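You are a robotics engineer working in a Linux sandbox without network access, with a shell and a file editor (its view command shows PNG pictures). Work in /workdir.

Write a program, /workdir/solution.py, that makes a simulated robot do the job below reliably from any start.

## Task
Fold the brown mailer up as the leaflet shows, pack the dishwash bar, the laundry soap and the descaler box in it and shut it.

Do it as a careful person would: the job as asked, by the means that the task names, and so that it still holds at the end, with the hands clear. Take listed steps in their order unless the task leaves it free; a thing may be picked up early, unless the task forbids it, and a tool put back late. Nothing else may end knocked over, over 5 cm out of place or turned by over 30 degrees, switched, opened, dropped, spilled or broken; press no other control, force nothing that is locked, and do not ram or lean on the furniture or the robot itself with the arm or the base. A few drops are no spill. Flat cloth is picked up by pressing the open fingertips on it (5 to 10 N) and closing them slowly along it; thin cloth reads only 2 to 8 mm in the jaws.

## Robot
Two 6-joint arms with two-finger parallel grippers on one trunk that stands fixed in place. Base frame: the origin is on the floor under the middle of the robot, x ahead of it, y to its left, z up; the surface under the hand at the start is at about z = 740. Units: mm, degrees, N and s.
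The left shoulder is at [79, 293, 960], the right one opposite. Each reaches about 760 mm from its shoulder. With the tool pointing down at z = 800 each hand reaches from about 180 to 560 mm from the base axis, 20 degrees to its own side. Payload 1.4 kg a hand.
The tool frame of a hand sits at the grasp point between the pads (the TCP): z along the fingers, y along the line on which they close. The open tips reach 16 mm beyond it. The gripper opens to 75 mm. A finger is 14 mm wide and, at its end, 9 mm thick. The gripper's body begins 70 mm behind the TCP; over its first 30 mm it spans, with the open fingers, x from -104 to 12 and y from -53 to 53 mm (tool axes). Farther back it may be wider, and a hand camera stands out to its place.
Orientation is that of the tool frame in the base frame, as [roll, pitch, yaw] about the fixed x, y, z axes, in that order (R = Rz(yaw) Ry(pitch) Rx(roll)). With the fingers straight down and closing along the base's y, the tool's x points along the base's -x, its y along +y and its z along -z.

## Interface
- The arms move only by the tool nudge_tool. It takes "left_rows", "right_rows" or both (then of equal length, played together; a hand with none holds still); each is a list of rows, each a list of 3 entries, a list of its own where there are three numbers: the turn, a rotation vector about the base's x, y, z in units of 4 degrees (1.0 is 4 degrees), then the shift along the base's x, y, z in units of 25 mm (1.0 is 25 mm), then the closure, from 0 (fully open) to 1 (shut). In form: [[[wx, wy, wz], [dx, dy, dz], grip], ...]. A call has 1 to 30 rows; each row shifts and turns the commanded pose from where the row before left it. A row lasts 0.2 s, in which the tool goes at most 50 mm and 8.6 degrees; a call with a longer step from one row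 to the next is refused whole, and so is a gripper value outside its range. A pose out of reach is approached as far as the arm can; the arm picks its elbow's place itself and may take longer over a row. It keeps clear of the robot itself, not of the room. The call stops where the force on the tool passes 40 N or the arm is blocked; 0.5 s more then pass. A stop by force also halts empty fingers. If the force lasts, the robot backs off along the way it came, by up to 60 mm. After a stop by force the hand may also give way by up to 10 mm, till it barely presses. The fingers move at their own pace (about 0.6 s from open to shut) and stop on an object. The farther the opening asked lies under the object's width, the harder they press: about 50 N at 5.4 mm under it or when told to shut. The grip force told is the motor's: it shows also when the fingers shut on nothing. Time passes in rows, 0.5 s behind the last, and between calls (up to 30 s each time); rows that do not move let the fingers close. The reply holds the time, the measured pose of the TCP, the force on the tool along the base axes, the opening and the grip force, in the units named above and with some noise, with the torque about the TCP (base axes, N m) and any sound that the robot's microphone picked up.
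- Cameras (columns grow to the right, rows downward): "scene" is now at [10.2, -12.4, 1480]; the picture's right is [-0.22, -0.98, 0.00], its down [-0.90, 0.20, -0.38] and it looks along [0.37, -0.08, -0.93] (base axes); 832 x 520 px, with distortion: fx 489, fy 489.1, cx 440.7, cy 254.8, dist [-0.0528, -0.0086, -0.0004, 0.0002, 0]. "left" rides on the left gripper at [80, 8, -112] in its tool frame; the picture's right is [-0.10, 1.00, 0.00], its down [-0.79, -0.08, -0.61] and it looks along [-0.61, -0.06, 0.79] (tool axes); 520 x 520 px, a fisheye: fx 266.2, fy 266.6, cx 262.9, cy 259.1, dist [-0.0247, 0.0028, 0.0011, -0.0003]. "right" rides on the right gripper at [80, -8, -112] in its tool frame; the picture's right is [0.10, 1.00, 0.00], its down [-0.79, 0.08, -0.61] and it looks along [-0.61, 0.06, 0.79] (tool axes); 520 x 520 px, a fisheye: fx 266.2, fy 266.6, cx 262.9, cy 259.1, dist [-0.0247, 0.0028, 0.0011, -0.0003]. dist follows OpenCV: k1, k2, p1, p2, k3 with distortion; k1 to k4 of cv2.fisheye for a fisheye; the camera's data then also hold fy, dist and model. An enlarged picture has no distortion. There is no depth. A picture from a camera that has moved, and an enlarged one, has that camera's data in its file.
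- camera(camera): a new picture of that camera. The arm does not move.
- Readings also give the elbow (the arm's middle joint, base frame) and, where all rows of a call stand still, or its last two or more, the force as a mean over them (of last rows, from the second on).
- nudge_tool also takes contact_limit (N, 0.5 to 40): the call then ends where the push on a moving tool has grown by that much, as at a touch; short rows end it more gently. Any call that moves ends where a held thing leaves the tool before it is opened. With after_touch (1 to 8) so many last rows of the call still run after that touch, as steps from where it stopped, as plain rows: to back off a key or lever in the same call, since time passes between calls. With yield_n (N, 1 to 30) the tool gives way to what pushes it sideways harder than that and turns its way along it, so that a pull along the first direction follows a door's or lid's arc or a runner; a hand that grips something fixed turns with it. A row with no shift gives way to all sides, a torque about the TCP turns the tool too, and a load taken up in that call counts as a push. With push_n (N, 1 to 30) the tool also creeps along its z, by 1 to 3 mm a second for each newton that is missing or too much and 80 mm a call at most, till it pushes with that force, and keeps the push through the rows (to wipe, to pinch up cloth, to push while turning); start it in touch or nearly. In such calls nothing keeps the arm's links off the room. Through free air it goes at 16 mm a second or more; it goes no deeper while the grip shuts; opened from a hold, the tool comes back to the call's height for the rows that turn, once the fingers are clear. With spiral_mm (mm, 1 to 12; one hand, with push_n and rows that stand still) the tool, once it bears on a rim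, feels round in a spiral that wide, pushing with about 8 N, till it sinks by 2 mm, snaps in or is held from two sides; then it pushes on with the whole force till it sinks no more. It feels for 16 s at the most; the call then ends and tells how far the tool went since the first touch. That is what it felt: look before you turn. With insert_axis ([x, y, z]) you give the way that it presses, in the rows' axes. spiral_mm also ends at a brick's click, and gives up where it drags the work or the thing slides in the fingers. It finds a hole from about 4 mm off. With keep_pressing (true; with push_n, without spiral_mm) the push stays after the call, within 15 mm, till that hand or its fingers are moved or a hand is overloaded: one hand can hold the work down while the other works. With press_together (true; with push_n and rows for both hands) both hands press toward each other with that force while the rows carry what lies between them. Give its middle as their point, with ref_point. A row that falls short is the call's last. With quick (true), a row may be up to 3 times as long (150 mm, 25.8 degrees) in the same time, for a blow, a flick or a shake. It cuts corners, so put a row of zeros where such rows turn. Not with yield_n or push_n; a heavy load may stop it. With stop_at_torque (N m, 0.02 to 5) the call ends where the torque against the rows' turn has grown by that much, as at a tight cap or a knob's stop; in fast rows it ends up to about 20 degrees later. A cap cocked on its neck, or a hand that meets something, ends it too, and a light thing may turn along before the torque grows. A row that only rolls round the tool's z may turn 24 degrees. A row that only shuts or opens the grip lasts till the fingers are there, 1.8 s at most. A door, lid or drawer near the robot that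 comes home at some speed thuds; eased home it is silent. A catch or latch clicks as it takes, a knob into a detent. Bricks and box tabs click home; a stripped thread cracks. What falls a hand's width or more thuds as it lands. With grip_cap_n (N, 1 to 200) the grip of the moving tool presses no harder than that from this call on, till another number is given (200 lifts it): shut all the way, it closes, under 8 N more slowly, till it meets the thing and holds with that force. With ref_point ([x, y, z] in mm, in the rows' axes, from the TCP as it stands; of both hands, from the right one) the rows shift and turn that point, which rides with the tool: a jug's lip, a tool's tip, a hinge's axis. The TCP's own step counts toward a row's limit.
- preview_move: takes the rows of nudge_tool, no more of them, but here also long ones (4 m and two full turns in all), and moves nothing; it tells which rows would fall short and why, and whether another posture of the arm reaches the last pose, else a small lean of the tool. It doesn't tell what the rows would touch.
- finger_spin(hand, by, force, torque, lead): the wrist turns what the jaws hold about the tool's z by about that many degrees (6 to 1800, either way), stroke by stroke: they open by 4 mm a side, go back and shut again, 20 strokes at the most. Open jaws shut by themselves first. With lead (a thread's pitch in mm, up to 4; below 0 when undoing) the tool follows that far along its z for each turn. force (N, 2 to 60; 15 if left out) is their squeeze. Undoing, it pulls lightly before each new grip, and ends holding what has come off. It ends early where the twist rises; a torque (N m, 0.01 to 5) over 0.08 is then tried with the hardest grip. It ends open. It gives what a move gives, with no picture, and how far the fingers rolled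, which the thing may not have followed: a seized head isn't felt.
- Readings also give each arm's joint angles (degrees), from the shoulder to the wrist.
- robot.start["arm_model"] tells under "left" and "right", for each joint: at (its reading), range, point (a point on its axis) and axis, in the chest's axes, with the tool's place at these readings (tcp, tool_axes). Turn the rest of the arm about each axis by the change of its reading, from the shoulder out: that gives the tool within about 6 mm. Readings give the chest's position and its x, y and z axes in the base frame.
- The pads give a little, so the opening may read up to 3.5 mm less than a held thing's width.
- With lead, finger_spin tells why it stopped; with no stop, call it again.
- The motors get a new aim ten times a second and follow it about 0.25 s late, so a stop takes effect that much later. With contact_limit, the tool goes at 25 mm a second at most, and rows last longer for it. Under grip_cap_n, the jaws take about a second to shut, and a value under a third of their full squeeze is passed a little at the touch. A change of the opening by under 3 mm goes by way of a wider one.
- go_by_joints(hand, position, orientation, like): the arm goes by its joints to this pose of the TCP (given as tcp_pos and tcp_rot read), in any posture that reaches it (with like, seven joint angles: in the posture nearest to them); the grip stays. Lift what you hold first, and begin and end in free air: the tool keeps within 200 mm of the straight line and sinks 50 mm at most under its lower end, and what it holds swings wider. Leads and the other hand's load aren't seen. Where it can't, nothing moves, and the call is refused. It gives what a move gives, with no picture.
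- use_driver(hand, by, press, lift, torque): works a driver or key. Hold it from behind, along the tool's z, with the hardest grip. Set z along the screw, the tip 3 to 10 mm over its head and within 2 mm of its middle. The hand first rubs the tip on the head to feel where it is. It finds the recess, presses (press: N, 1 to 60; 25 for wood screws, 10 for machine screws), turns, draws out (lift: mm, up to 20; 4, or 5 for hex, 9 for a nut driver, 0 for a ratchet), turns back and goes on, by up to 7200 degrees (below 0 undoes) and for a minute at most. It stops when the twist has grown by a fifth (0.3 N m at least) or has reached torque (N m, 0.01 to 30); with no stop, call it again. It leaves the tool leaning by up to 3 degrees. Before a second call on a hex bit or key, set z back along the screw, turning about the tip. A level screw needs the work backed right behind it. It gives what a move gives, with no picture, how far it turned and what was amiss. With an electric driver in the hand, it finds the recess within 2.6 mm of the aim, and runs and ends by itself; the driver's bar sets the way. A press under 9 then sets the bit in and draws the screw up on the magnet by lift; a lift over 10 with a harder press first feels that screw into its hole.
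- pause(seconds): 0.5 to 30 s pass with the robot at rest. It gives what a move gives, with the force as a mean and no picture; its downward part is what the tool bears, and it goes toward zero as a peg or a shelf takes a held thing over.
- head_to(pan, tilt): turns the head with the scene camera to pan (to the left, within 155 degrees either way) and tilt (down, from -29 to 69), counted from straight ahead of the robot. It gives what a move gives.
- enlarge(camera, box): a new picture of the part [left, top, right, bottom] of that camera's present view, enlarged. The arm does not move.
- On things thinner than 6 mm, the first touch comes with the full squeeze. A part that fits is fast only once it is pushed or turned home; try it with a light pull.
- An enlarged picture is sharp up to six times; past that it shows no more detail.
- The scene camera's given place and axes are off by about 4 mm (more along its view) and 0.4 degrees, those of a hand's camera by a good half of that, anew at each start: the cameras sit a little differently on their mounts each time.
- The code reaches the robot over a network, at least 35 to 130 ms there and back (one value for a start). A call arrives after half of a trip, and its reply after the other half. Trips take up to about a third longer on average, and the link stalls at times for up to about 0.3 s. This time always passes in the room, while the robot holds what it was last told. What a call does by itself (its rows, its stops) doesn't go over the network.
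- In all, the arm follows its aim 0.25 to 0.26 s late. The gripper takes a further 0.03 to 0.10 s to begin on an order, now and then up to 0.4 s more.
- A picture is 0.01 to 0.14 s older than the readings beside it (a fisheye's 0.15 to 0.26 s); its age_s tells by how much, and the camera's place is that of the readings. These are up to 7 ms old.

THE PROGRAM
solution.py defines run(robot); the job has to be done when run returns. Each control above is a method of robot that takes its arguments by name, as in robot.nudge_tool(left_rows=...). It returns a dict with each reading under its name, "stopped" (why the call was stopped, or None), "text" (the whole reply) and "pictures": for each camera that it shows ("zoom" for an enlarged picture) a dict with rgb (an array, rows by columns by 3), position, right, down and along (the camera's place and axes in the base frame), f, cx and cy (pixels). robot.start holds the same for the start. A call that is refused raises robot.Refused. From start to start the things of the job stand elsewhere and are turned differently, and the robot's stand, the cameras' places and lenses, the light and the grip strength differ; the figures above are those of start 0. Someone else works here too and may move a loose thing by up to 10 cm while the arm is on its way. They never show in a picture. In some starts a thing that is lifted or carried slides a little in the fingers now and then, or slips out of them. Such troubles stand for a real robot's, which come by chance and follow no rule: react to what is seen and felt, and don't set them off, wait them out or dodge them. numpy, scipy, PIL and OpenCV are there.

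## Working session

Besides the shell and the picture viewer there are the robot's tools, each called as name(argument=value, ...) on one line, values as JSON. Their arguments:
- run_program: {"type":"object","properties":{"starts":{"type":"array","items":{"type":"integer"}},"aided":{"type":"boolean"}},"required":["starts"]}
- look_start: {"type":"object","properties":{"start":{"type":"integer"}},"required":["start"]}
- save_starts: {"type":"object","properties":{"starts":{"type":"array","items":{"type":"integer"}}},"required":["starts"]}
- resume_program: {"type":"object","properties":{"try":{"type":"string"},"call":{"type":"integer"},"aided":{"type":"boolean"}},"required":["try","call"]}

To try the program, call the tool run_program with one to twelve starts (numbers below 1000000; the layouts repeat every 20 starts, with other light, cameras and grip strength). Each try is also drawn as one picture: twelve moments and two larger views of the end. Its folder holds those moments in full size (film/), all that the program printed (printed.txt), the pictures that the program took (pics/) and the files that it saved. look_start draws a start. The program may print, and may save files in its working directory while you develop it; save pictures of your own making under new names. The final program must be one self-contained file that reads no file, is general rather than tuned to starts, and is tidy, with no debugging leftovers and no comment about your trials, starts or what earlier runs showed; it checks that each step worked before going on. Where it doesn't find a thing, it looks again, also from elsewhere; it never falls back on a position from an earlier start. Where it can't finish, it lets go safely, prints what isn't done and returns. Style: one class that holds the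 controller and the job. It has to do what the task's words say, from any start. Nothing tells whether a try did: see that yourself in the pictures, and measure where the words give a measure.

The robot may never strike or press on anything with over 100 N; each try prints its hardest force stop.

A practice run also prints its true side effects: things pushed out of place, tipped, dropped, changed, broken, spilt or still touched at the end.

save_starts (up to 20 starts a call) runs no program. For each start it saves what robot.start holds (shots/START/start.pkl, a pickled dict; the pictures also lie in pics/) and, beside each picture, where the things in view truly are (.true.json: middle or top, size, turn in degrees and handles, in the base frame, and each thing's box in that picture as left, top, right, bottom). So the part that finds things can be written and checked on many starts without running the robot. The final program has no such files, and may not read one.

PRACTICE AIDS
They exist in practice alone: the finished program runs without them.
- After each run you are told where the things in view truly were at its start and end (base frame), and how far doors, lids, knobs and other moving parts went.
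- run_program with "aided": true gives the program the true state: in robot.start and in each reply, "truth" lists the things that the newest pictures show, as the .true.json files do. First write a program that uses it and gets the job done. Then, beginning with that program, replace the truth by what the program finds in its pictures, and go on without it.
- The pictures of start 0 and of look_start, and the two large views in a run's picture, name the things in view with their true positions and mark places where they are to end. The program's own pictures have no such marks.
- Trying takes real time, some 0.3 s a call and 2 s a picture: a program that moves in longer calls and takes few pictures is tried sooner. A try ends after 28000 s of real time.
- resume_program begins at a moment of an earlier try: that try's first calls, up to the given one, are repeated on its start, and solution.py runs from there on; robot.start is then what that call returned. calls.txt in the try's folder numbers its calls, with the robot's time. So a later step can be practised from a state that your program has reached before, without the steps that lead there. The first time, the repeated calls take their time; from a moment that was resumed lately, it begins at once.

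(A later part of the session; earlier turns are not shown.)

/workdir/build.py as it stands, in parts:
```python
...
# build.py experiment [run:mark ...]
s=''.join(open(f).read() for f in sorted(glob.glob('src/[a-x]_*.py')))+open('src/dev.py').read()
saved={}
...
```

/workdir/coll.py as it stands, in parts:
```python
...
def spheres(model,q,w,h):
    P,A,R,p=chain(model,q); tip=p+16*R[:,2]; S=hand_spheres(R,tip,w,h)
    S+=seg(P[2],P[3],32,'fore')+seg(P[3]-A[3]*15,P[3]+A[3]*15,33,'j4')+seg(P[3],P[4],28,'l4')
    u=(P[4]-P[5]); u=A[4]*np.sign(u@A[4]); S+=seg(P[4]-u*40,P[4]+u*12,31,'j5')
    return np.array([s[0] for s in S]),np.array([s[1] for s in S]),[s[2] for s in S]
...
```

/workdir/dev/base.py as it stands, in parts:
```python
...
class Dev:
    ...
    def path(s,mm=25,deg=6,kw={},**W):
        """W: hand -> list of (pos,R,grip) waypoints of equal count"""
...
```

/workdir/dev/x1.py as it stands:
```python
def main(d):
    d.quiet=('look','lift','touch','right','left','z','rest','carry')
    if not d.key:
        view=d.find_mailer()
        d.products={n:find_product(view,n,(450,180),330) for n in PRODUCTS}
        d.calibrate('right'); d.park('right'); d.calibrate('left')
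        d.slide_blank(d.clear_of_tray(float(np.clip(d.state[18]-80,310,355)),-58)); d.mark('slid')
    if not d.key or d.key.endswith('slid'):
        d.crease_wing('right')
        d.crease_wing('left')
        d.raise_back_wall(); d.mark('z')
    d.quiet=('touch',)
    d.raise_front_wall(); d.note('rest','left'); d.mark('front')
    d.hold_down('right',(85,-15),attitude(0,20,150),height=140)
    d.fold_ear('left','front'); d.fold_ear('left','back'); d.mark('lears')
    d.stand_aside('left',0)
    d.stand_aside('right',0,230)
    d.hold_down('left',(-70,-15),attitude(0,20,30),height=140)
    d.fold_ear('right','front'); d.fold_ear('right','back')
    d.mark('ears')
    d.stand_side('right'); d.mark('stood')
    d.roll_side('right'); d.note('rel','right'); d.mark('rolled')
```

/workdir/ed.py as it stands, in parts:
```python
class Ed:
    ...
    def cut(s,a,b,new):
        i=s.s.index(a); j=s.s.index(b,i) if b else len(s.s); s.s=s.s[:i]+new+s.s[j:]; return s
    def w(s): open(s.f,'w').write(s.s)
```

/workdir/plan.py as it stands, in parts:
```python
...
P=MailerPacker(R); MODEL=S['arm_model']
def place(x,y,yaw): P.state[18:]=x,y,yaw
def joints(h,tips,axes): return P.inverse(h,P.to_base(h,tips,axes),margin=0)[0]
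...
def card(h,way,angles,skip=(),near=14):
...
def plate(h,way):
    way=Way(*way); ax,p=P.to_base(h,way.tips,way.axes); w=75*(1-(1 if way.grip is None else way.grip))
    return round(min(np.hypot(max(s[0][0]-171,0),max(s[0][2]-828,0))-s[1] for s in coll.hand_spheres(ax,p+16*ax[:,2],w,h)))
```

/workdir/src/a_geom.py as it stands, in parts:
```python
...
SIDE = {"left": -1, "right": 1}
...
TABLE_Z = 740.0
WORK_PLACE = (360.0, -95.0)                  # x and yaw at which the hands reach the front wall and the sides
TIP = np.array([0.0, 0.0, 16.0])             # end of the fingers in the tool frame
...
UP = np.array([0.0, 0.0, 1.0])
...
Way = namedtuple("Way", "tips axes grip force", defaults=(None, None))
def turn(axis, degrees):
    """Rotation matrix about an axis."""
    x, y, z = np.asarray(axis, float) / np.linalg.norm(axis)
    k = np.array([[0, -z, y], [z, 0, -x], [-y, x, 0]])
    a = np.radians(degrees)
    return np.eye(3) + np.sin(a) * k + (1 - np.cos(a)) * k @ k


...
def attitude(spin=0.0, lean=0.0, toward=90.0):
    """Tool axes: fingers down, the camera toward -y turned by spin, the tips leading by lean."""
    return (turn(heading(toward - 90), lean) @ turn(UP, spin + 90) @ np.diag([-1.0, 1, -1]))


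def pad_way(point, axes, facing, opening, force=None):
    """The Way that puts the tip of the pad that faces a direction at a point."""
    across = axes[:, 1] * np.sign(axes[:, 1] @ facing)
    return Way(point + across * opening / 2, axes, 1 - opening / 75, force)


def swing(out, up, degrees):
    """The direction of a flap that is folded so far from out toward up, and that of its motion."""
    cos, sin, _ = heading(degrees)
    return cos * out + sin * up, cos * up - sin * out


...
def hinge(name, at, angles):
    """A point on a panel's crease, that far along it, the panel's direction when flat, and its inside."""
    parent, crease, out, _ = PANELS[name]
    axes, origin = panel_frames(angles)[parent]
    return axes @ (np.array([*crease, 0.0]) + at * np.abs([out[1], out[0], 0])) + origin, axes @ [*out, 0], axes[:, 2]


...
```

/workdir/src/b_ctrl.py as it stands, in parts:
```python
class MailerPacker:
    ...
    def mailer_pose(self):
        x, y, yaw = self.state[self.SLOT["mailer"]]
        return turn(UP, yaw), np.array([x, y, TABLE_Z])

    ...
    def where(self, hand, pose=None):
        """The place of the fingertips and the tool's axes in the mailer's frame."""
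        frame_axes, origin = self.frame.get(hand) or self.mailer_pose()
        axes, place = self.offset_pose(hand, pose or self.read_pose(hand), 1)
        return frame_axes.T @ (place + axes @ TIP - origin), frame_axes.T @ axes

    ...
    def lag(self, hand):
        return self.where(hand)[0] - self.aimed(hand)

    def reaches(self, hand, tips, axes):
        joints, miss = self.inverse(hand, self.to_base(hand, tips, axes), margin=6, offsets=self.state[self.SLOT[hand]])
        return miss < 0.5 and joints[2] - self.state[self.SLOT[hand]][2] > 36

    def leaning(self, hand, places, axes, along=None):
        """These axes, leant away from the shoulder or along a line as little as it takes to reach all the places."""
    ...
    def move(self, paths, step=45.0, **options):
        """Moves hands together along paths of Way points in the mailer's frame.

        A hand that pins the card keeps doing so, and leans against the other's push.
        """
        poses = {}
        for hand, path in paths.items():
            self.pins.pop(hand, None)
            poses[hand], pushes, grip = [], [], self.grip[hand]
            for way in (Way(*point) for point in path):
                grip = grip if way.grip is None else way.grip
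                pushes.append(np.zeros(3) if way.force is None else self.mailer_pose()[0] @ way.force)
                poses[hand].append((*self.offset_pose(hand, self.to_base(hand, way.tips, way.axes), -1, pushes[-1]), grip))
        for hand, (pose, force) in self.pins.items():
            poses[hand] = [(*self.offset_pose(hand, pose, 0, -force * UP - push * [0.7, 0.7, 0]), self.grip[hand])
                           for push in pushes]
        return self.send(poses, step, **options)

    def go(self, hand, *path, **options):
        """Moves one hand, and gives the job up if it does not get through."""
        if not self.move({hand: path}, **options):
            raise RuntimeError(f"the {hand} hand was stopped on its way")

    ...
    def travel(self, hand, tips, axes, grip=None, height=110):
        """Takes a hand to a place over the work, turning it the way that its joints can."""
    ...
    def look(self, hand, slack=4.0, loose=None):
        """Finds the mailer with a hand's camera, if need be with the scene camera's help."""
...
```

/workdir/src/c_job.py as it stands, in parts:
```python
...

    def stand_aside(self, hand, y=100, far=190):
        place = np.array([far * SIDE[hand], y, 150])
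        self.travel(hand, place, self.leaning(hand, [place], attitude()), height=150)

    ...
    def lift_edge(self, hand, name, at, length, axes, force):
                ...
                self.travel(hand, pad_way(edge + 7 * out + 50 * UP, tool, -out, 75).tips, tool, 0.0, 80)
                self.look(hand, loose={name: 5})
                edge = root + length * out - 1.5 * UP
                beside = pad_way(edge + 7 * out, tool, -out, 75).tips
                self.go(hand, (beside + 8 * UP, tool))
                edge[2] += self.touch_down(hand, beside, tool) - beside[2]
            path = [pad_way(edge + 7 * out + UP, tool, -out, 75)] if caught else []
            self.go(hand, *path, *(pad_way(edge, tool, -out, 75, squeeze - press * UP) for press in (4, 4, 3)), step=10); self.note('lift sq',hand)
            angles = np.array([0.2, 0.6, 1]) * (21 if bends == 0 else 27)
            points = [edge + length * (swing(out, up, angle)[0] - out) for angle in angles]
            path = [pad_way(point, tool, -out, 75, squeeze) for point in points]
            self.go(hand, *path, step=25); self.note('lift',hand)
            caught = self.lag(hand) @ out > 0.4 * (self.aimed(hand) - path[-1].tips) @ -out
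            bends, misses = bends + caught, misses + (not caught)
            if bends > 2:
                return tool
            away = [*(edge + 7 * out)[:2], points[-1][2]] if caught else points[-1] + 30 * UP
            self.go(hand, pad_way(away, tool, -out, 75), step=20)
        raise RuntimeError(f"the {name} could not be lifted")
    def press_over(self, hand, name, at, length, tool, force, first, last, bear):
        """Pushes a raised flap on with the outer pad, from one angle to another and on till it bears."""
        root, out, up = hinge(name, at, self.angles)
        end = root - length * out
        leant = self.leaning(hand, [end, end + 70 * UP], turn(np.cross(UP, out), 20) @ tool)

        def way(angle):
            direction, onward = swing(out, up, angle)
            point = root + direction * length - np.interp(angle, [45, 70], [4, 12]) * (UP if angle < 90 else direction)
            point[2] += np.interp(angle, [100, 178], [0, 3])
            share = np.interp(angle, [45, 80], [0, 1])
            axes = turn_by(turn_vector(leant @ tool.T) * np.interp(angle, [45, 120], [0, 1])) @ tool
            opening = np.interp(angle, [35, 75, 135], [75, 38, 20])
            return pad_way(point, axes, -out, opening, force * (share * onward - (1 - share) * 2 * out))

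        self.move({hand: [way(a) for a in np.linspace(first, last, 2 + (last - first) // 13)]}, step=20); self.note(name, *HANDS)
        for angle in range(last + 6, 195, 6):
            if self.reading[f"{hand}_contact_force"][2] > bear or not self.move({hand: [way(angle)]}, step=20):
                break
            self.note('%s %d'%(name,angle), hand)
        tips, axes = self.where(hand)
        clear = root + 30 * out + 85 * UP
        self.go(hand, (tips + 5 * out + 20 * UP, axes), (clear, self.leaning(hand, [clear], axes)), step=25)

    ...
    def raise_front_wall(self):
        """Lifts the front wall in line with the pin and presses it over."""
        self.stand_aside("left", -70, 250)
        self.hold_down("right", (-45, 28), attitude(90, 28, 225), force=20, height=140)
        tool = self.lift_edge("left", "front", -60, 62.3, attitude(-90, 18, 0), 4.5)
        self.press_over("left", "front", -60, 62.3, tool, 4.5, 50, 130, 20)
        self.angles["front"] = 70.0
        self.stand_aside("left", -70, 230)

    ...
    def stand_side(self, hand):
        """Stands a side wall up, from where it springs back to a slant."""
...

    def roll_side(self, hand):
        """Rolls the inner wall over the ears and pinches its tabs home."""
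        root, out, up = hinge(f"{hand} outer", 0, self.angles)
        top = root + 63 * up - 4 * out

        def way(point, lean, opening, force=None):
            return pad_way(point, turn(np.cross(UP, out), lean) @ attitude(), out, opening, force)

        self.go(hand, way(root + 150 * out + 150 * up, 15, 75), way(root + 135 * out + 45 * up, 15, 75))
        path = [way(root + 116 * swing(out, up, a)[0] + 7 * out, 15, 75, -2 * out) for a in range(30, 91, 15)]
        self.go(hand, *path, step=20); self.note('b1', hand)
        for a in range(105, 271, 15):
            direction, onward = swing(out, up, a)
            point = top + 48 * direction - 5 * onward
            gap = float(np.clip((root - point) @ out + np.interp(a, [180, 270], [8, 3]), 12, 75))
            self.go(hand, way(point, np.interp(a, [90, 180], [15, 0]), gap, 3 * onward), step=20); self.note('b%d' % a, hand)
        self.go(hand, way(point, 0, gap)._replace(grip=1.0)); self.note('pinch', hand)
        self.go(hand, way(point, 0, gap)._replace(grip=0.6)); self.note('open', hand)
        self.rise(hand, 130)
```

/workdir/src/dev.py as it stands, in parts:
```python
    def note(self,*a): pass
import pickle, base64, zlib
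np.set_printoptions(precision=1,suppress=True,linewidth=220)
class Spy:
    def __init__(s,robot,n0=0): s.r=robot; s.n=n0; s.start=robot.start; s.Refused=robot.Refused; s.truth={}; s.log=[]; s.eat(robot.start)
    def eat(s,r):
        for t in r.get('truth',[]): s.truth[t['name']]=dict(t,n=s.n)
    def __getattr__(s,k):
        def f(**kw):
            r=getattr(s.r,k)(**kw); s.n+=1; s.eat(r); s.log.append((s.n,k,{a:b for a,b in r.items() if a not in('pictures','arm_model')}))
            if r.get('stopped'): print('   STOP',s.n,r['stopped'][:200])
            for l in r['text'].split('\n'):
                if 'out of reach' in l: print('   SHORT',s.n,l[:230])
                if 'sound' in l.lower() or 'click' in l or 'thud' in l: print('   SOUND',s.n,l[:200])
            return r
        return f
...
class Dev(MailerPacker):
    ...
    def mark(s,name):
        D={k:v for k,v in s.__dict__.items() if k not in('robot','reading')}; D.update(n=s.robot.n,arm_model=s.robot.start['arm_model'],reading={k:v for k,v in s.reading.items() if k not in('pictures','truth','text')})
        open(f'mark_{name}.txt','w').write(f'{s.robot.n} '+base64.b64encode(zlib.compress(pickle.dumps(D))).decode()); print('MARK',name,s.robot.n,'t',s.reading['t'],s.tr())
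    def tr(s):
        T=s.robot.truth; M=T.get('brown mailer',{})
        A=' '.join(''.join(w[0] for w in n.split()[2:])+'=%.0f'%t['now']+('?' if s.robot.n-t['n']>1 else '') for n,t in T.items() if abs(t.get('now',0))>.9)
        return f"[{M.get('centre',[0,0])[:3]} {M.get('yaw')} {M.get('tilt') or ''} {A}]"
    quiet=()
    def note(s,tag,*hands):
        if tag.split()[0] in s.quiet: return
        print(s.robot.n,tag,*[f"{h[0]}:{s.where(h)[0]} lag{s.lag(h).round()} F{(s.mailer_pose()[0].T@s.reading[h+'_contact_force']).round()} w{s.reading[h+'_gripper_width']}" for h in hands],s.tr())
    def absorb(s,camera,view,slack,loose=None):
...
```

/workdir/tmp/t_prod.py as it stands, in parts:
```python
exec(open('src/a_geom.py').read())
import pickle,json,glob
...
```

resume_program(try="054_start17", call=110, aided=true)

```text
start 17: the program ran to its end; ended at 207 s after 40 calls; force stops 1, the hardest at 47 N; side effects: parcel is still touched; parcel right inner is still touched; picture: runs/055_start17/film.png
truly, at the start (base frame, mm): brown mailer middle [333.0, -169.0, 741.0], turned -89.0 degrees; dishwash bar middle [358.0, 175.0, 752.0], turned -110.0 degrees; brown mailer inside top [337.0, -169.0, 743.0], turned -89.0 degrees; laundry soap middle [439.0, 151.0, 752.0], turned -107.0 degrees; descaler box middle [520.0, 127.0, 752.0], turned -103.0 degrees; brown mailer back wall middle [431.0, -168.0, 741.0], turned to -0.0 degrees (shut 90.0, open 0.0); brown mailer front wall middle [235.0, -170.0, 741.0], turned to 0.0 degrees (shut 90.0, open 0.0); brown mailer right outer wall middle [334.0, -309.0, 741.0], turned to 0.0 degrees (shut 90.0, open 0.0); brown mailer right back ear middle [431.0, -303.0, 741.0], turned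 to 0.0 degrees (shut 90.0, open 0.0); brown mailer right wall top middle [335.0, -344.0, 741.0], turned to 0.0 degrees (shut 90.0, open 0.0); brown mailer left outer wall middle [331.0, -29.0, 741.0], turned to 0.0 degrees (shut 90.0, open 0.0); brown mailer right front ear middle [238.0, -305.0, 741.0], turned to 0.0 degrees (shut 90.0, open 0.0); brown mailer left inner wall middle [330.0, 40.0, 741.0], turned to 0.0 degrees (shut 90.0, open 0.0); brown mailer left back ear middle [428.0, -33.0, 741.0], turned to 0.0 degrees (shut 90.0, open 0.0); brown mailer lid middle [527.0, -167.0, 741.0], turned to -0.0 degrees (shut 90.0, open 0.0); brown mailer left wall top middle [331.0, 6.0, 741.0], turned to 0.0 degrees (shut 90.0, open 0.0)
truly, at the end (base frame, mm): brown mailer middle [345.0, -180.0, 741.0], turned -93.0 degrees; dishwash bar middle [358.0, 175.0, 752.0], turned -110.0 degrees; brown mailer inside top [349.0, -180.0, 743.0], turned -93.0 degrees; laundry soap middle [439.0, 151.0, 752.0], turned -107.0 degrees; descaler box middle [520.0, 127.0, 752.0], turned -103.0 degrees; brown mailer right wall top middle [340.0, -260.0, 799.0], turned to 70.3 degrees (shut 90.0, open 0.0); brown mailer right inner wall middle [342.0, -227.0, 790.0], turned to 12.5 degrees (shut 90.0, open 0.0); brown mailer right outer wall middle [339.0, -276.0, 771.0], turned to 113.5 degrees (shut 90.0, open 0.0); brown mailer left outer wall middle [353.0, -40.0, 742.0], turned to 0.7 degrees (shut 90.0, open 0.0); brown mailer right back ear middle [412.0, -263.0, 774.0], turned to 152.1 degrees (shut 90.0, open 0.0); brown mailer left wall top middle [356.0, -6.0, 742.0], turned to 0.4 degrees (shut 90.0, open 0.0); brown mailer left front ear middle [257.0, -40.0,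 742.0], turned to 0.2 degrees (shut 90.0, open 0.0); brown mailer left back ear middle [437.0, -51.0, 766.0], turned to -0.7 degrees (shut 90.0, open 0.0); brown mailer front wall middle [247.0, -174.0, 742.0], turned to 0.2 degrees (shut 90.0, open 0.0); brown mailer back wall middle [429.0, -185.0, 768.0], turned to 55.8 degrees (shut 90.0, open 0.0); brown mailer right front ear middle [240.0, -309.0, 742.0], turned to 0.0 degrees (shut 90.0, open 0.0)
truly, parts that move: brown mailer back wall turns from 90 (shut) to 0 (open) degrees: -0 at the start, -0 to 141.3 on the way, 55.8 at the end; brown mailer front wall turns from 90 (shut) to 0 (open) degrees: 0 at the start, 0 to 0.2 on the way, 0.2 at the end; brown mailer right outer wall turns from 90 (shut) to 0 (open) degrees: 0 at the start, -0.1 to 113.5 on the way, 113.5 at the end; brown mailer right back ear turns from 90 (shut) to 0 (open) degrees: 0 at the start, -7.1 to 166.6 on the way, 152.1 at the end; brown mailer right wall top turns from 90 (shut) to 0 (open) degrees: 0 at the start, -0.2 to 70.3 on the way, 70.3 at the end; brown mailer left outer wall turns from 90 (shut) to 0 (open) degrees: 0 at the start, 0 to 1.7 on the way, 0.7 at the end; brown mailer right front ear turns from 90 (shut) to 0 (open) degrees: 0 at the start, 0 to 0 on the way, 0 at the end; brown mailer left inner wall turns from 90 (shut) to 0 (open) degrees: 0 at the start, 0 to 0.3 on the way, 0.3 at the end
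 -181.0, 741.0] -93.0  rlw=90? l=-73? rbe=85 bw=56 llw=93? riw=10 rwt=30 row=76]
137 back r:[168.5  -0.6  69.8] lag[ 1. -1. -0.] F[ 0. -1.  1.] w74.4 [[346.0, -181.0, 741.0] -93.0  rlw=90? l=-73? rbe=85 bw=56 llw=93? riw=1 rwt=14 row=34]
138 rel r:[169.3  -1.1 146.9] lag[0. 0. 0.] F[-0. -0. -1.] w74.4 [[346.0, -181.0, 741.0] -93.0  rlw=90? l=-73? rbe=85 bw=56 llw=93? riw=1 rwt=14 row=34]
MARK stood 138 t 191.5 [[346.0, -181.0, 741.0] -93.0  rlw=90? l=-73? rbe=85 bw=56 llw=93? riw=1 rwt=14 row=34]
140 b1 r:[149.2   1.2 108.6] lag[ 3.  2. -1.] F[ 1.  0. -1.] w74.3 [[346.0, -181.0, 741.0] -93.0  rlw=90? l=-73? rbe=85 bw=56 llw=93? riw=4 rwt=20 row=80]
141 b105 r:[101.8   1.4 112. ] lag[3. 1. 1.] F[ 1. -1.  0.] w19.8 [[346.0, -181.0, 741.0] -93.0  rlw=90? l=-73? rbe=94 bw=56 llw=93? riw=4 rwt=20 row=91]
142 b120 r:[ 94.4   1.3 108.5] lag[1. 1. 2.] F[ 1. -1.  1.] w31.6 [[346.0, -181.0, 741.0] -93.0  rlw=90? l=-73? rbe=100 bw=56 llw=93? riw=7 rwt=25 row=94]
143 b135 r:[ 89.1   1.6 102.6] lag[-1.  0.  4.] F[ 1. -1.  2.] w42.8 [[346.0, -181.0, 741.0] -93.0  rlw=90? l=-73? rbe=108 bw=56 llw=93? riw=9 rwt=28 row=98]
144 b150 r:[85.   1.8 94.1] lag[-2.  0.  4.] F[1. 0. 3.] w50.9 [[346.0, -181.0, 741.0] -93.0  rlw=90? l=-73? rbe=117 bw=56 llw=93? riw=10 rwt=31 row=102]
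145 b165 r:[81.1  1.9 83.7] lag[-5.  0.  4.] F[-0.  0.  4.] w56.9 [[346.0, -181.0, 741.0] -93.0  rlw=90? l=-73? rbe=124 bw=56 llw=93? riw=14 rwt=39 row=104]
146 b180 r:[78.7  1.6 72.9] lag[-8. -0.  4.] F[-1. -1.  4.] w60.2 [[346.0, -181.0, 741.0] -93.0  rlw=90? l=-73? rbe=133 bw=58 llw=93? riw=14 rwt=51 row=106]
147 b195 r:[75.4  1.7 62. ] lag[-13.   0.   6.] F[-4.  0.  7.] w58.5 [[346.0, -181.0, 741.0] -93.0  rlw=90? l=-73? rbe=145 bw=62 llw=93? riw=15 rwt=59 row=108]
148 b210 r:[73.3 -0.6 54.9] lag[-18.  -1.  11.] F[-1.  1. 25.] w54.9 [[346.0, -181.0, 741.0] -93.0  rlw=90? l=-73? rbe=152 bw=65 llw=93? riw=16 rwt=62 row=109]
149 b225 r:[70.3 -3.5 48.9] lag[-26.  -4.  15.] F[-1.  2. 37.] w47.8 [[346.0, -181.0, 741.0] -93.0  rlw=90? l=-73? rbe=154 bw=65 llw=93? riw=16 rwt=64 row=110]
   STOP 150 stopped in row 1 (right hand): the force on the tool passed its limit at 47 N (the readings are from after the stop); the commanded pose is now the measured one
GAVE UP the right hand was stopped on its way
150 end l:[-67.3  -9.7   6.6] lag[0. 0. 0.] F[-1. -2.  3.] w0.2 r:[67.3 -2.7 50.8] lag[0. 0. 0.] F[-0.  1.  4.] w45.5 [[345.0, -180.0, 741.0] -93.0  rlw=90? l=-73? rbe=152 bw=56 llw=93? riw=12 rwt=70 row=114]
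```

```bash
cd /workdir && head -12 runs/055_start17/printed.txt | cut -c1-190; ls runs/055_start17/film
```

```text
  look 117 right 193 1.00 chg [-4.   0.5 -0.8 -0.2  0.   0.4] M [ 338.7 -185.8  -93.3] rw=89 lw=92 b=57 l=-70
118 right back ear r:[150.8  76.7  27.4] lag[ 1.  6. -2.] F[ 1.  4. -2.] w0.0 [[346.0, -181.0, 741.0] -93.0  rlw=83 l=-72? rbe=11 bw=80 llw=93?]
119 right back ear r:[116.4  49.3  46.8] lag[ 7.  4. -3.] F[ 1.  3. -1.] w0.0 [[346.0, -181.0, 741.0] -93.0  rlw=90 l=-72? rbe=85 bw=84 llw=93?]
120 right back ear r:[73.2 62.5 40.5] lag[ 4. -0. -1.] F[ 0.  2. -0.] w0.0 [[346.0, -181.0, 741.0] -93.0  rlw=90 l=-75 rbe=153 bw=60 llw=93?]
121 right back ear r:[67.4 69.1 34.9] lag[ 3. -2. -1.] F[ 1. -3.  1.] w0.0 [[346.0, -181.0, 741.0] -93.0  rlw=90 l=-73 rbe=167 bw=57 llw=93?]
123 right back ear r:[104.1  44.1  97.5] lag[ 0.  0. -3.] F[ 0. -0. -1.] w0.0 [[346.0, -181.0, 741.0] -93.0  rlw=90 l=-73? rbe=86 bw=56 llw=93?]
MARK ears 123 t 168.3 [[346.0, -181.0, 741.0] -93.0  rlw=90 l=-73? rbe=86 bw=56 llw=93?]
  look 125 right 155 0.86 chg [-2.4  0.5 -0.8 -0.1 -0.   0. ] M [ 337.1 -185.3  -93.3] rw=89 lw=92 b=54 l=-71 rbe=80 ro=-0
136 up r:[ 58.3   1.5 120.6] lag[ 7.  0. -2.] F[ 1. -1.  2.] w74.4 [[346.0, -181.0, 741.0] -93.0  rlw=90? l=-73? rbe=85 bw=56 llw=93? riw=10 rwt=30 row=76]
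137 back r:[168.5  -0.6  69.8] lag[ 1. -1. -0.] F[ 0. -1.  1.] w74.4 [[346.0, -181.0, 741.0] -93.0  rlw=90? l=-73? rbe=85 bw=56 llw=93? riw=1 rwt=14 row=34]
138 rel r:[169.3  -1.1 146.9] lag[0. 0. 0.] F[-0. -0. -1.] w74.4 [[346.0, -181.0, 741.0] -93.0  rlw=90? l=-73? rbe=85 bw=56 llw=93? riw=1 rwt=14 row=34]
MARK stood 138 t 191.5 [[346.0, -181.0, 741.0] -93.0  rlw=90? l=-73? rbe=85 bw=56 llw=93? riw=1 rwt=14 row=34]
00_0s.png
01_24s.png
02_37s.png
03_53s.png
04_73s.png
05_84s.png
06_101s.png
07_113s.png
08_136s.png
09_165s.png
10_184s.png
11_207s.png
```

View /workdir/runs/055_start17/film.png

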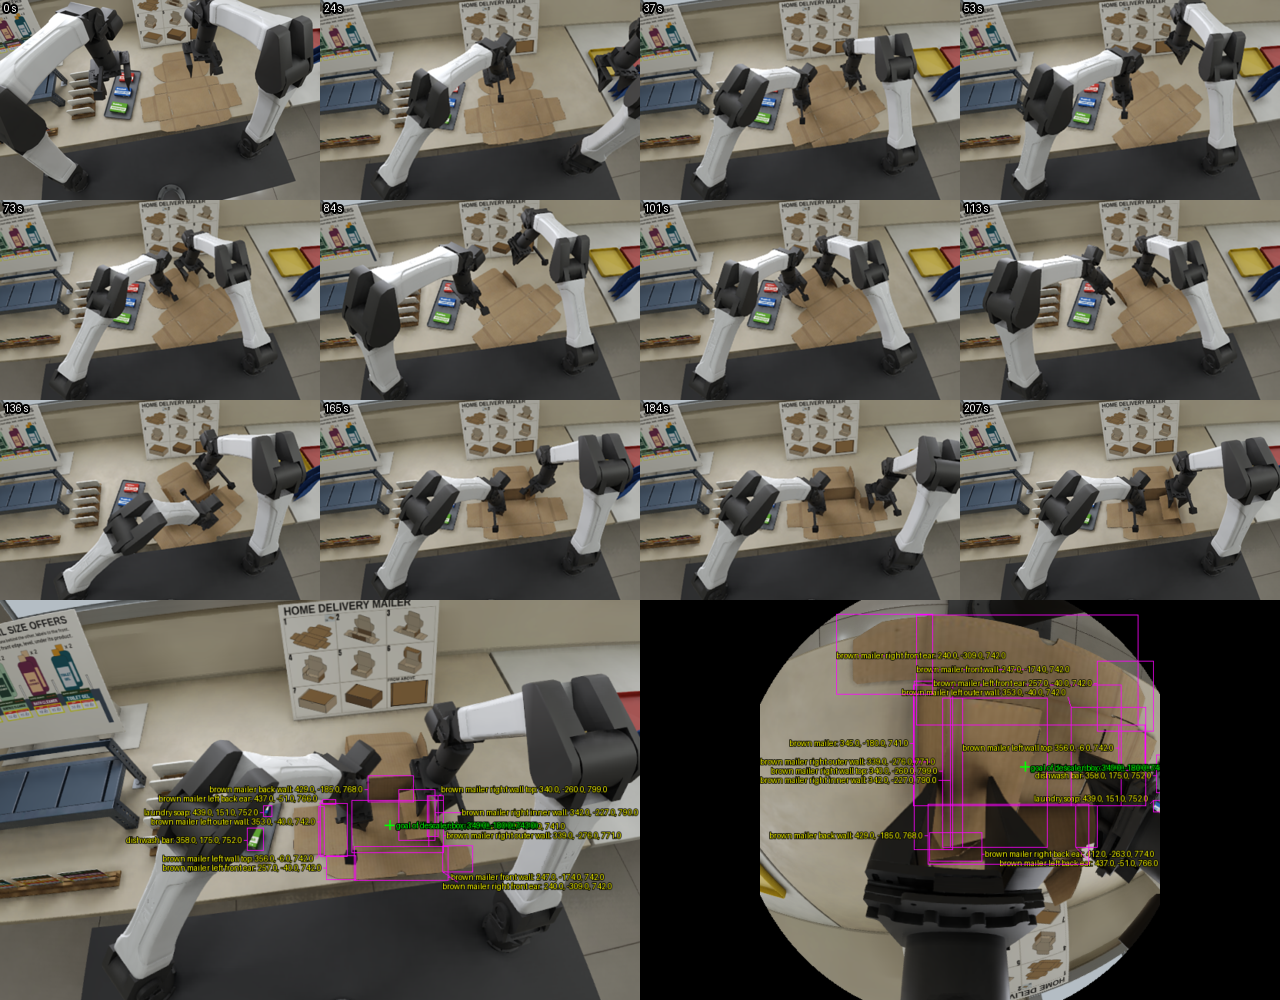

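```bash
cd /workdir && cat > tmp/p2.py <<'E'
import sys; sys.path.insert(0,'/workdir')
from plan import *
from scipy.spatial.distance import cdist
A={'back':60,'lid':-68,'left wing':92,'right wing':88}
def sph(h,w):
    a,r,n=coll.spheres(MODEL[h],joints(h,w.tips,w.axes),75*(1-w.grip),h); return a,r,n
res={}
for yaw in (-85,-95,-105):
  for pl in ((345,-95,yaw),(345,-190,yaw)):
    place(*pl)
    for xl in (-80,-40):
        root,out,up=hinge('front',xl,{}); L={}
        for ll in (0,10,20):
            tool=attitude(-90,ll,0)
            ws=[pad_way(root+69*out+40*UP,tool,-out,75),pad_way(root+62*out,tool,-out,75),pad_way(root+60*swing(out,up,35)[0],tool,-out,75),pad_way(root+52*swing(out,up,80)[0],turn([1,0,0],6)@tool,-out,35)]
            if all(P.reaches('left',w.tips,w.axes) for w in ws): L[ll]=([sph('left',w) for w in ws],plate('left',ws[1]))
        for sp,(ln,T),yp in product((-45,0,45,90),[(0,0)]+list(product((12,24),range(90,360,45))),(10,30)):
            pin=Way(np.array([xl+20,yp,3.]),attitude(sp,ln,T),1.)
            if not P.reaches('right',pin.tips,pin.axes): continue
            b,rb,nb=sph('right',pin); c=card('right',pin,A,('floor',))
            for ll,(ss,pt) in L.items():
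                worst=(999,)
                for k,(a,ra,na) in enumerate(ss):
                    D=cdist(a,b)-ra[:,None]-rb[None]; i,j=np.unravel_index(D.argmin(),D.shape); worst=min(worst,(round(D.min()),na[i],nb[j],k))
                res.setdefault((yaw,xl,ll,sp,ln,T,yp),[]).append((worst,c,pt))
R=[(min(v),k) for k,v in res.items() if len(v)==2 and min(v)[1][0]>0]
for ln in (0,12,24):
    for ll in (0,10,20):
        for r in sorted([r for r in R if r[1][4]==ln and r[1][2]==ll],reverse=True)[:2]: print(r)
E
time python3 tmp/p2.py
```

```text
(((2, 'body', 'cam', 3), (5, 'slant', 'back'), 30), (-105, -80, 0, -45, 0, 0, 30))
(((2, 'body', 'cam', 3), (5, 'slant', 'back'), 27), (-95, -80, 0, -45, 0, 0, 30))
(((-3, 'j4', 'fore', 3), (31, 'slant', 'back'), 23), (-105, -40, 10, 90, 0, 0, 30))
(((-7, 'j5', 'fore', 3), (29, 'slant', 'left outer'), 34), (-105, -80, 10, 90, 0, 0, 30))
(((2, 'slant', 'cam', 2), (5, 'slant', 'back'), 29), (-105, -40, 20, 45, 0, 0, 30))
(((2, 'slant', 'cam', 2), (5, 'slant', 'back'), 28), (-95, -40, 20, 45, 0, 0, 30))
(((17, 'cam', 'cam', 1), (9, 'slant', 'back'), 30), (-105, -80, 0, -45, 12, 315, 10))
(((15, 'j4', 'fore', 3), (9, 'slant', 'back'), 20), (-105, -40, 0, -45, 12, 315, 10))
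(((15, 'j5', 'fore', 3), (29, 'body', 'lid'), 23), (-105, -40, 10, 90, 12, 225, 30))
(((14, 'j5', 'fore', 3), (22, 'body', 'left wing'), 23), (-105, -40, 10, 90, 12, 270, 30))
(((22, 'j5', 'fore', 3), (10, 'slant', 'back'), 28), (-95, -40, 20, 45, 12, 180, 30))
(((22, 'j5', 'fore', 3), (7, 'slant', 'left wing'), 31), (-95, -80, 20, 45, 12, 180, 30))
(((30, 'j4', 'fore', 3), (14, 'body', 'back'), 30), (-105, -80, 0, 90, 24, 225, 30))
(((25, 'j4', 'fore', 3), (14, 'body', 'back'), 20), (-105, -40, 0, 90, 24, 225, 30))
(((34, 'j5', 'fore', 3), (14, 'body', 'back'), 23), (-105, -40, 10, 90, 24, 225, 30))
(((32, 'j5', 'fore', 3), (14, 'body', 'back'), 34), (-105, -80, 10, 90, 24, 225, 30))
(((42, 'j5', 'fore', 3), (14, 'body', 'back'), 39), (-105, -80, 20, 90, 24, 225, 30))
(((42, 'j5', 'fore', 3), (14, 'body', 'back'), 29), (-105, -40, 20, 90, 24, 225, 30))
real	0m54.191s
user	0m48.863s
sys	0m3.937s
```

```bash
cd /workdir && python3 - <<'E'
from ed import Ed
Ed('src/b_ctrl.py').r("push * [0.7, 0.7, 0]","push * [0.35, 0.35, 0]").w()
Ed('src/a_geom.py').r("(360.0, -95.0)","(362.0, -100.0)").w()
e=Ed('src/c_job.py')
e.r('''            angles = np.array([0.2, 0.6, 1]) * (21 if bends == 0 else 27)
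            points = [edge + length * (swing(out, up, angle)[0] - out) for angle in angles]
            path = [pad_way(point, tool, -out, 75, squeeze) for point in points]''','''            points = [edge + length * (swing(out, up, angle)[0] - out) for angle in (5, 16, 27)]
            path = [pad_way(point, tool, -out, 75, squeeze + force * UP) for point in points]''')
e.r("range(last + 6, 195, 6)","range(last + 6, last + 25, 6)")
e.r('''    def stand_aside(self, hand, y=100, far=190):
        place = np.array([far * SIDE[hand], y, 150])
        self.travel(hand, place, self.leaning(hand, [place], attitude()), height=150)''','''    def stand_aside(self, hand, y=100, far=190, height=150):
        place = np.array([far * SIDE[hand], y, 150])
        self.travel(hand, place, self.leaning(hand, [place], attitude()), height=height)''')
e.r('attitude(90, 28, 225), force=20','attitude(90, 26, 225), force=18').r("attitude(-90, 18, 0)","attitude(-90, 14, 0)").r("4.5, 50, 130, 20)","4.5, 50, 136, 14)")
e.r('self.stand_aside("left", -70, 230)','self.stand_aside("left", -70, 230, 80)')
e.cut("    def roll_side","    def note",'''    def hold_back_wall(self, hand):
        """Takes the back wall by its folded ear and sets that down on the floor, which stands the wall upright."""
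        name = f"{hand} back ear"

        def way(angle, grip=None, force=None):
            angles = {**self.angles, "back": angle}
            root, out, up = hinge(name, 102, angles)
            axes = attitude(0, np.interp(angle, [58, 93], [5, 32]), 90)
            return Way(root + 40 * swing(out, up, angles[name])[0], axes, grip, force)

        tips, axes, *_ = way(self.angles["back"])
        self.travel(hand, tips + 60 * UP, axes, 0.4)
        self.look(hand, loose={"back": 8, name: 8})
        self.go(hand, way(self.angles["back"]), step=25)
        self.go(hand, way(self.angles["back"], 1.0)); self.note('ear', hand)
        if self.reading[f"{hand}_gripper_width"] < 0.8:
            raise RuntimeError("the ear is not in the jaws")
        self.go(hand, way(70, force=-4 * UP), way(82, force=-6 * UP), way(93, force=-14 * UP), step=12); self.note('erect', hand)
        self.angles["back"] = 92.0

    def roll_side(self, hand):
        """Rolls the inner wall over the ears and pinches its tabs home."""
        root, out, up = hinge(f"{hand} outer", -10, self.angles)
        top = root + 63 * up - 4 * out

        def way(point, lean, opening, force=None):
            return pad_way(point, turn(np.cross(UP, out), lean) @ attitude(0, 20), out, opening, force)

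        self.go(hand, way(root + 150 * out + 150 * up, 15, 75), way(root + 135 * out + 45 * up, 15, 75))
        path = [way(root + 116 * swing(out, up, a)[0] + 7 * out, 15, 75, -2 * out) for a in range(30, 91, 15)]
        self.go(hand, *path, step=20); self.note('b1', hand)
        for a in range(105, 271, 15):
            direction, onward = swing(out, up, a)
            point = top + 48 * direction - 5 * onward
            gap = float(np.clip((root - point) @ out + np.interp(a, [180, 270], [8, 3]), 12, 75))
            self.go(hand, way(point, np.interp(a, [90, 180, 240], [15, 10, 0]), gap, 3 * onward), step=20); self.note('b%d' % a, hand)
        self.go(hand, way(point, 0, gap)._replace(grip=1.0)); self.note('pinch', hand)

''')
e.w()
e=Ed('dev/x1.py')
e.cut("    d.stand_side('right')",None,'''    d.stand_side('right'); d.mark('stood')
    d.hold_back_wall('left'); d.mark('held')
    d.roll_side('right'); d.note('rel','right'); d.mark('rolled')
''').r("d.quiet=('touch',)","d.quiet=('touch','left','right')").w()
Ed('src/dev.py').r('''A=' '.join(''.join(w[0] for w in n.split()[2:])+'=%.0f'%t['now']+('?' if s.robot.n-t['n']>1 else '') for n,t in T.items() if abs(t.get('now',0))>.9)''','''N={''.join(w[0] for w in n.split()[2:]):round(t['now']) for n,t in T.items() if 'now' in t}; O=s.__dict__.get('shown',{}); N={k:v for k,v in N.items() if full and abs(v)>1 or abs(v-O.get(k,0))>1}; s.shown={**O,**N}
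        A=' '.join(f'{k}={v}' for k,v in sorted(N.items())); m=(*[round(v) for v in M.get('centre',[0,0,0])],round(M.get('yaw',0)),M.get('tilt')); moved=full or np.abs(np.subtract(m,s.__dict__.get('shownm',(0,)*5))).max()>1
        if moved: s.shownm=m''').r('''return f"[{M.get('centre',[0,0])[:3]} {M.get('yaw')} {M.get('tilt') or ''} {A}]"''','''return f"[{m if moved else ''} {A}]"''').r("def tr(s):","def tr(s,full=False):").r("s.reading['t'],s.tr())","s.reading['t'],s.tr(True))").r('''f"{h[0]}:{s.where(h)[0]} lag{s.lag(h).round()} F{(s.mailer_pose()[0].T@s.reading[h+'_contact_force']).round()} w{s.reading[h+'_gripper_width']}"''','''f"{h[0]}:{I(s.where(h)[0])} lag {I(s.lag(h))} F {I(s.mailer_pose()[0].T@s.reading[h+'_contact_force'])} w{s.reading[h+'_gripper_width']}"''').r("class Spy:","I=lambda v: ','.join(str(round(float(x))) for x in v)\nclass Spy:").w()
E
python3 build.py x1 054_start17:z 054_start14:z && python3 dry.py 24 && python3 build.py x1
```

```text
resume 054_start17 110
resume 054_start14 102
dry 054_start17:z
   DRY near (23, 'body', 'body', 0) ['raise_front_wall', 'press_over']
   DRY near (21, 'body', 'body', 0) ['raise_front_wall', 'press_over']
   DRY near (21, 'body', 'body', 0) ['raise_front_wall', 'press_over']
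   DRY near (22, 'body', 'body', 0) ['raise_front_wall', 'press_over']
  mark front 190.9
  mark lears 222.1
  mark ears 255.3
  mark stood 276.1
  mark rolled 293.3
dry 054_start14:z
   DRY near (23, 'body', 'body', 0) ['raise_front_wall', 'press_over']
   DRY near (21, 'body', 'body', 0) ['raise_front_wall', 'press_over']
   DRY near (20, 'body', 'body', 0) ['raise_front_wall', 'press_over']
   DRY near (20, 'body', 'body', 0) ['raise_front_wall', 'press_over']
   DRY near (22, 'body', 'body', 0) ['raise_front_wall', 'press_over']
   DRY near (23, 'body', 'body', 0) ['raise_front_wall', 'press_over']
  mark front 190.1
  mark lears 221.1
  mark ears 254.1
  mark stood 274.9
  mark rolled 292.1Traceback (most recent call last):
  File "<stdin>", line 17, in <module>
  File "/workdir/ed.py", line 6, in cut
    i=s.s.index(a); j=s.s.index(b,i) if b else len(s.s); s.s=s.s[:i]+new+s.s[j:]; return s
                      ~~~~~~~~~^^^^^
ValueError: substring not found
```

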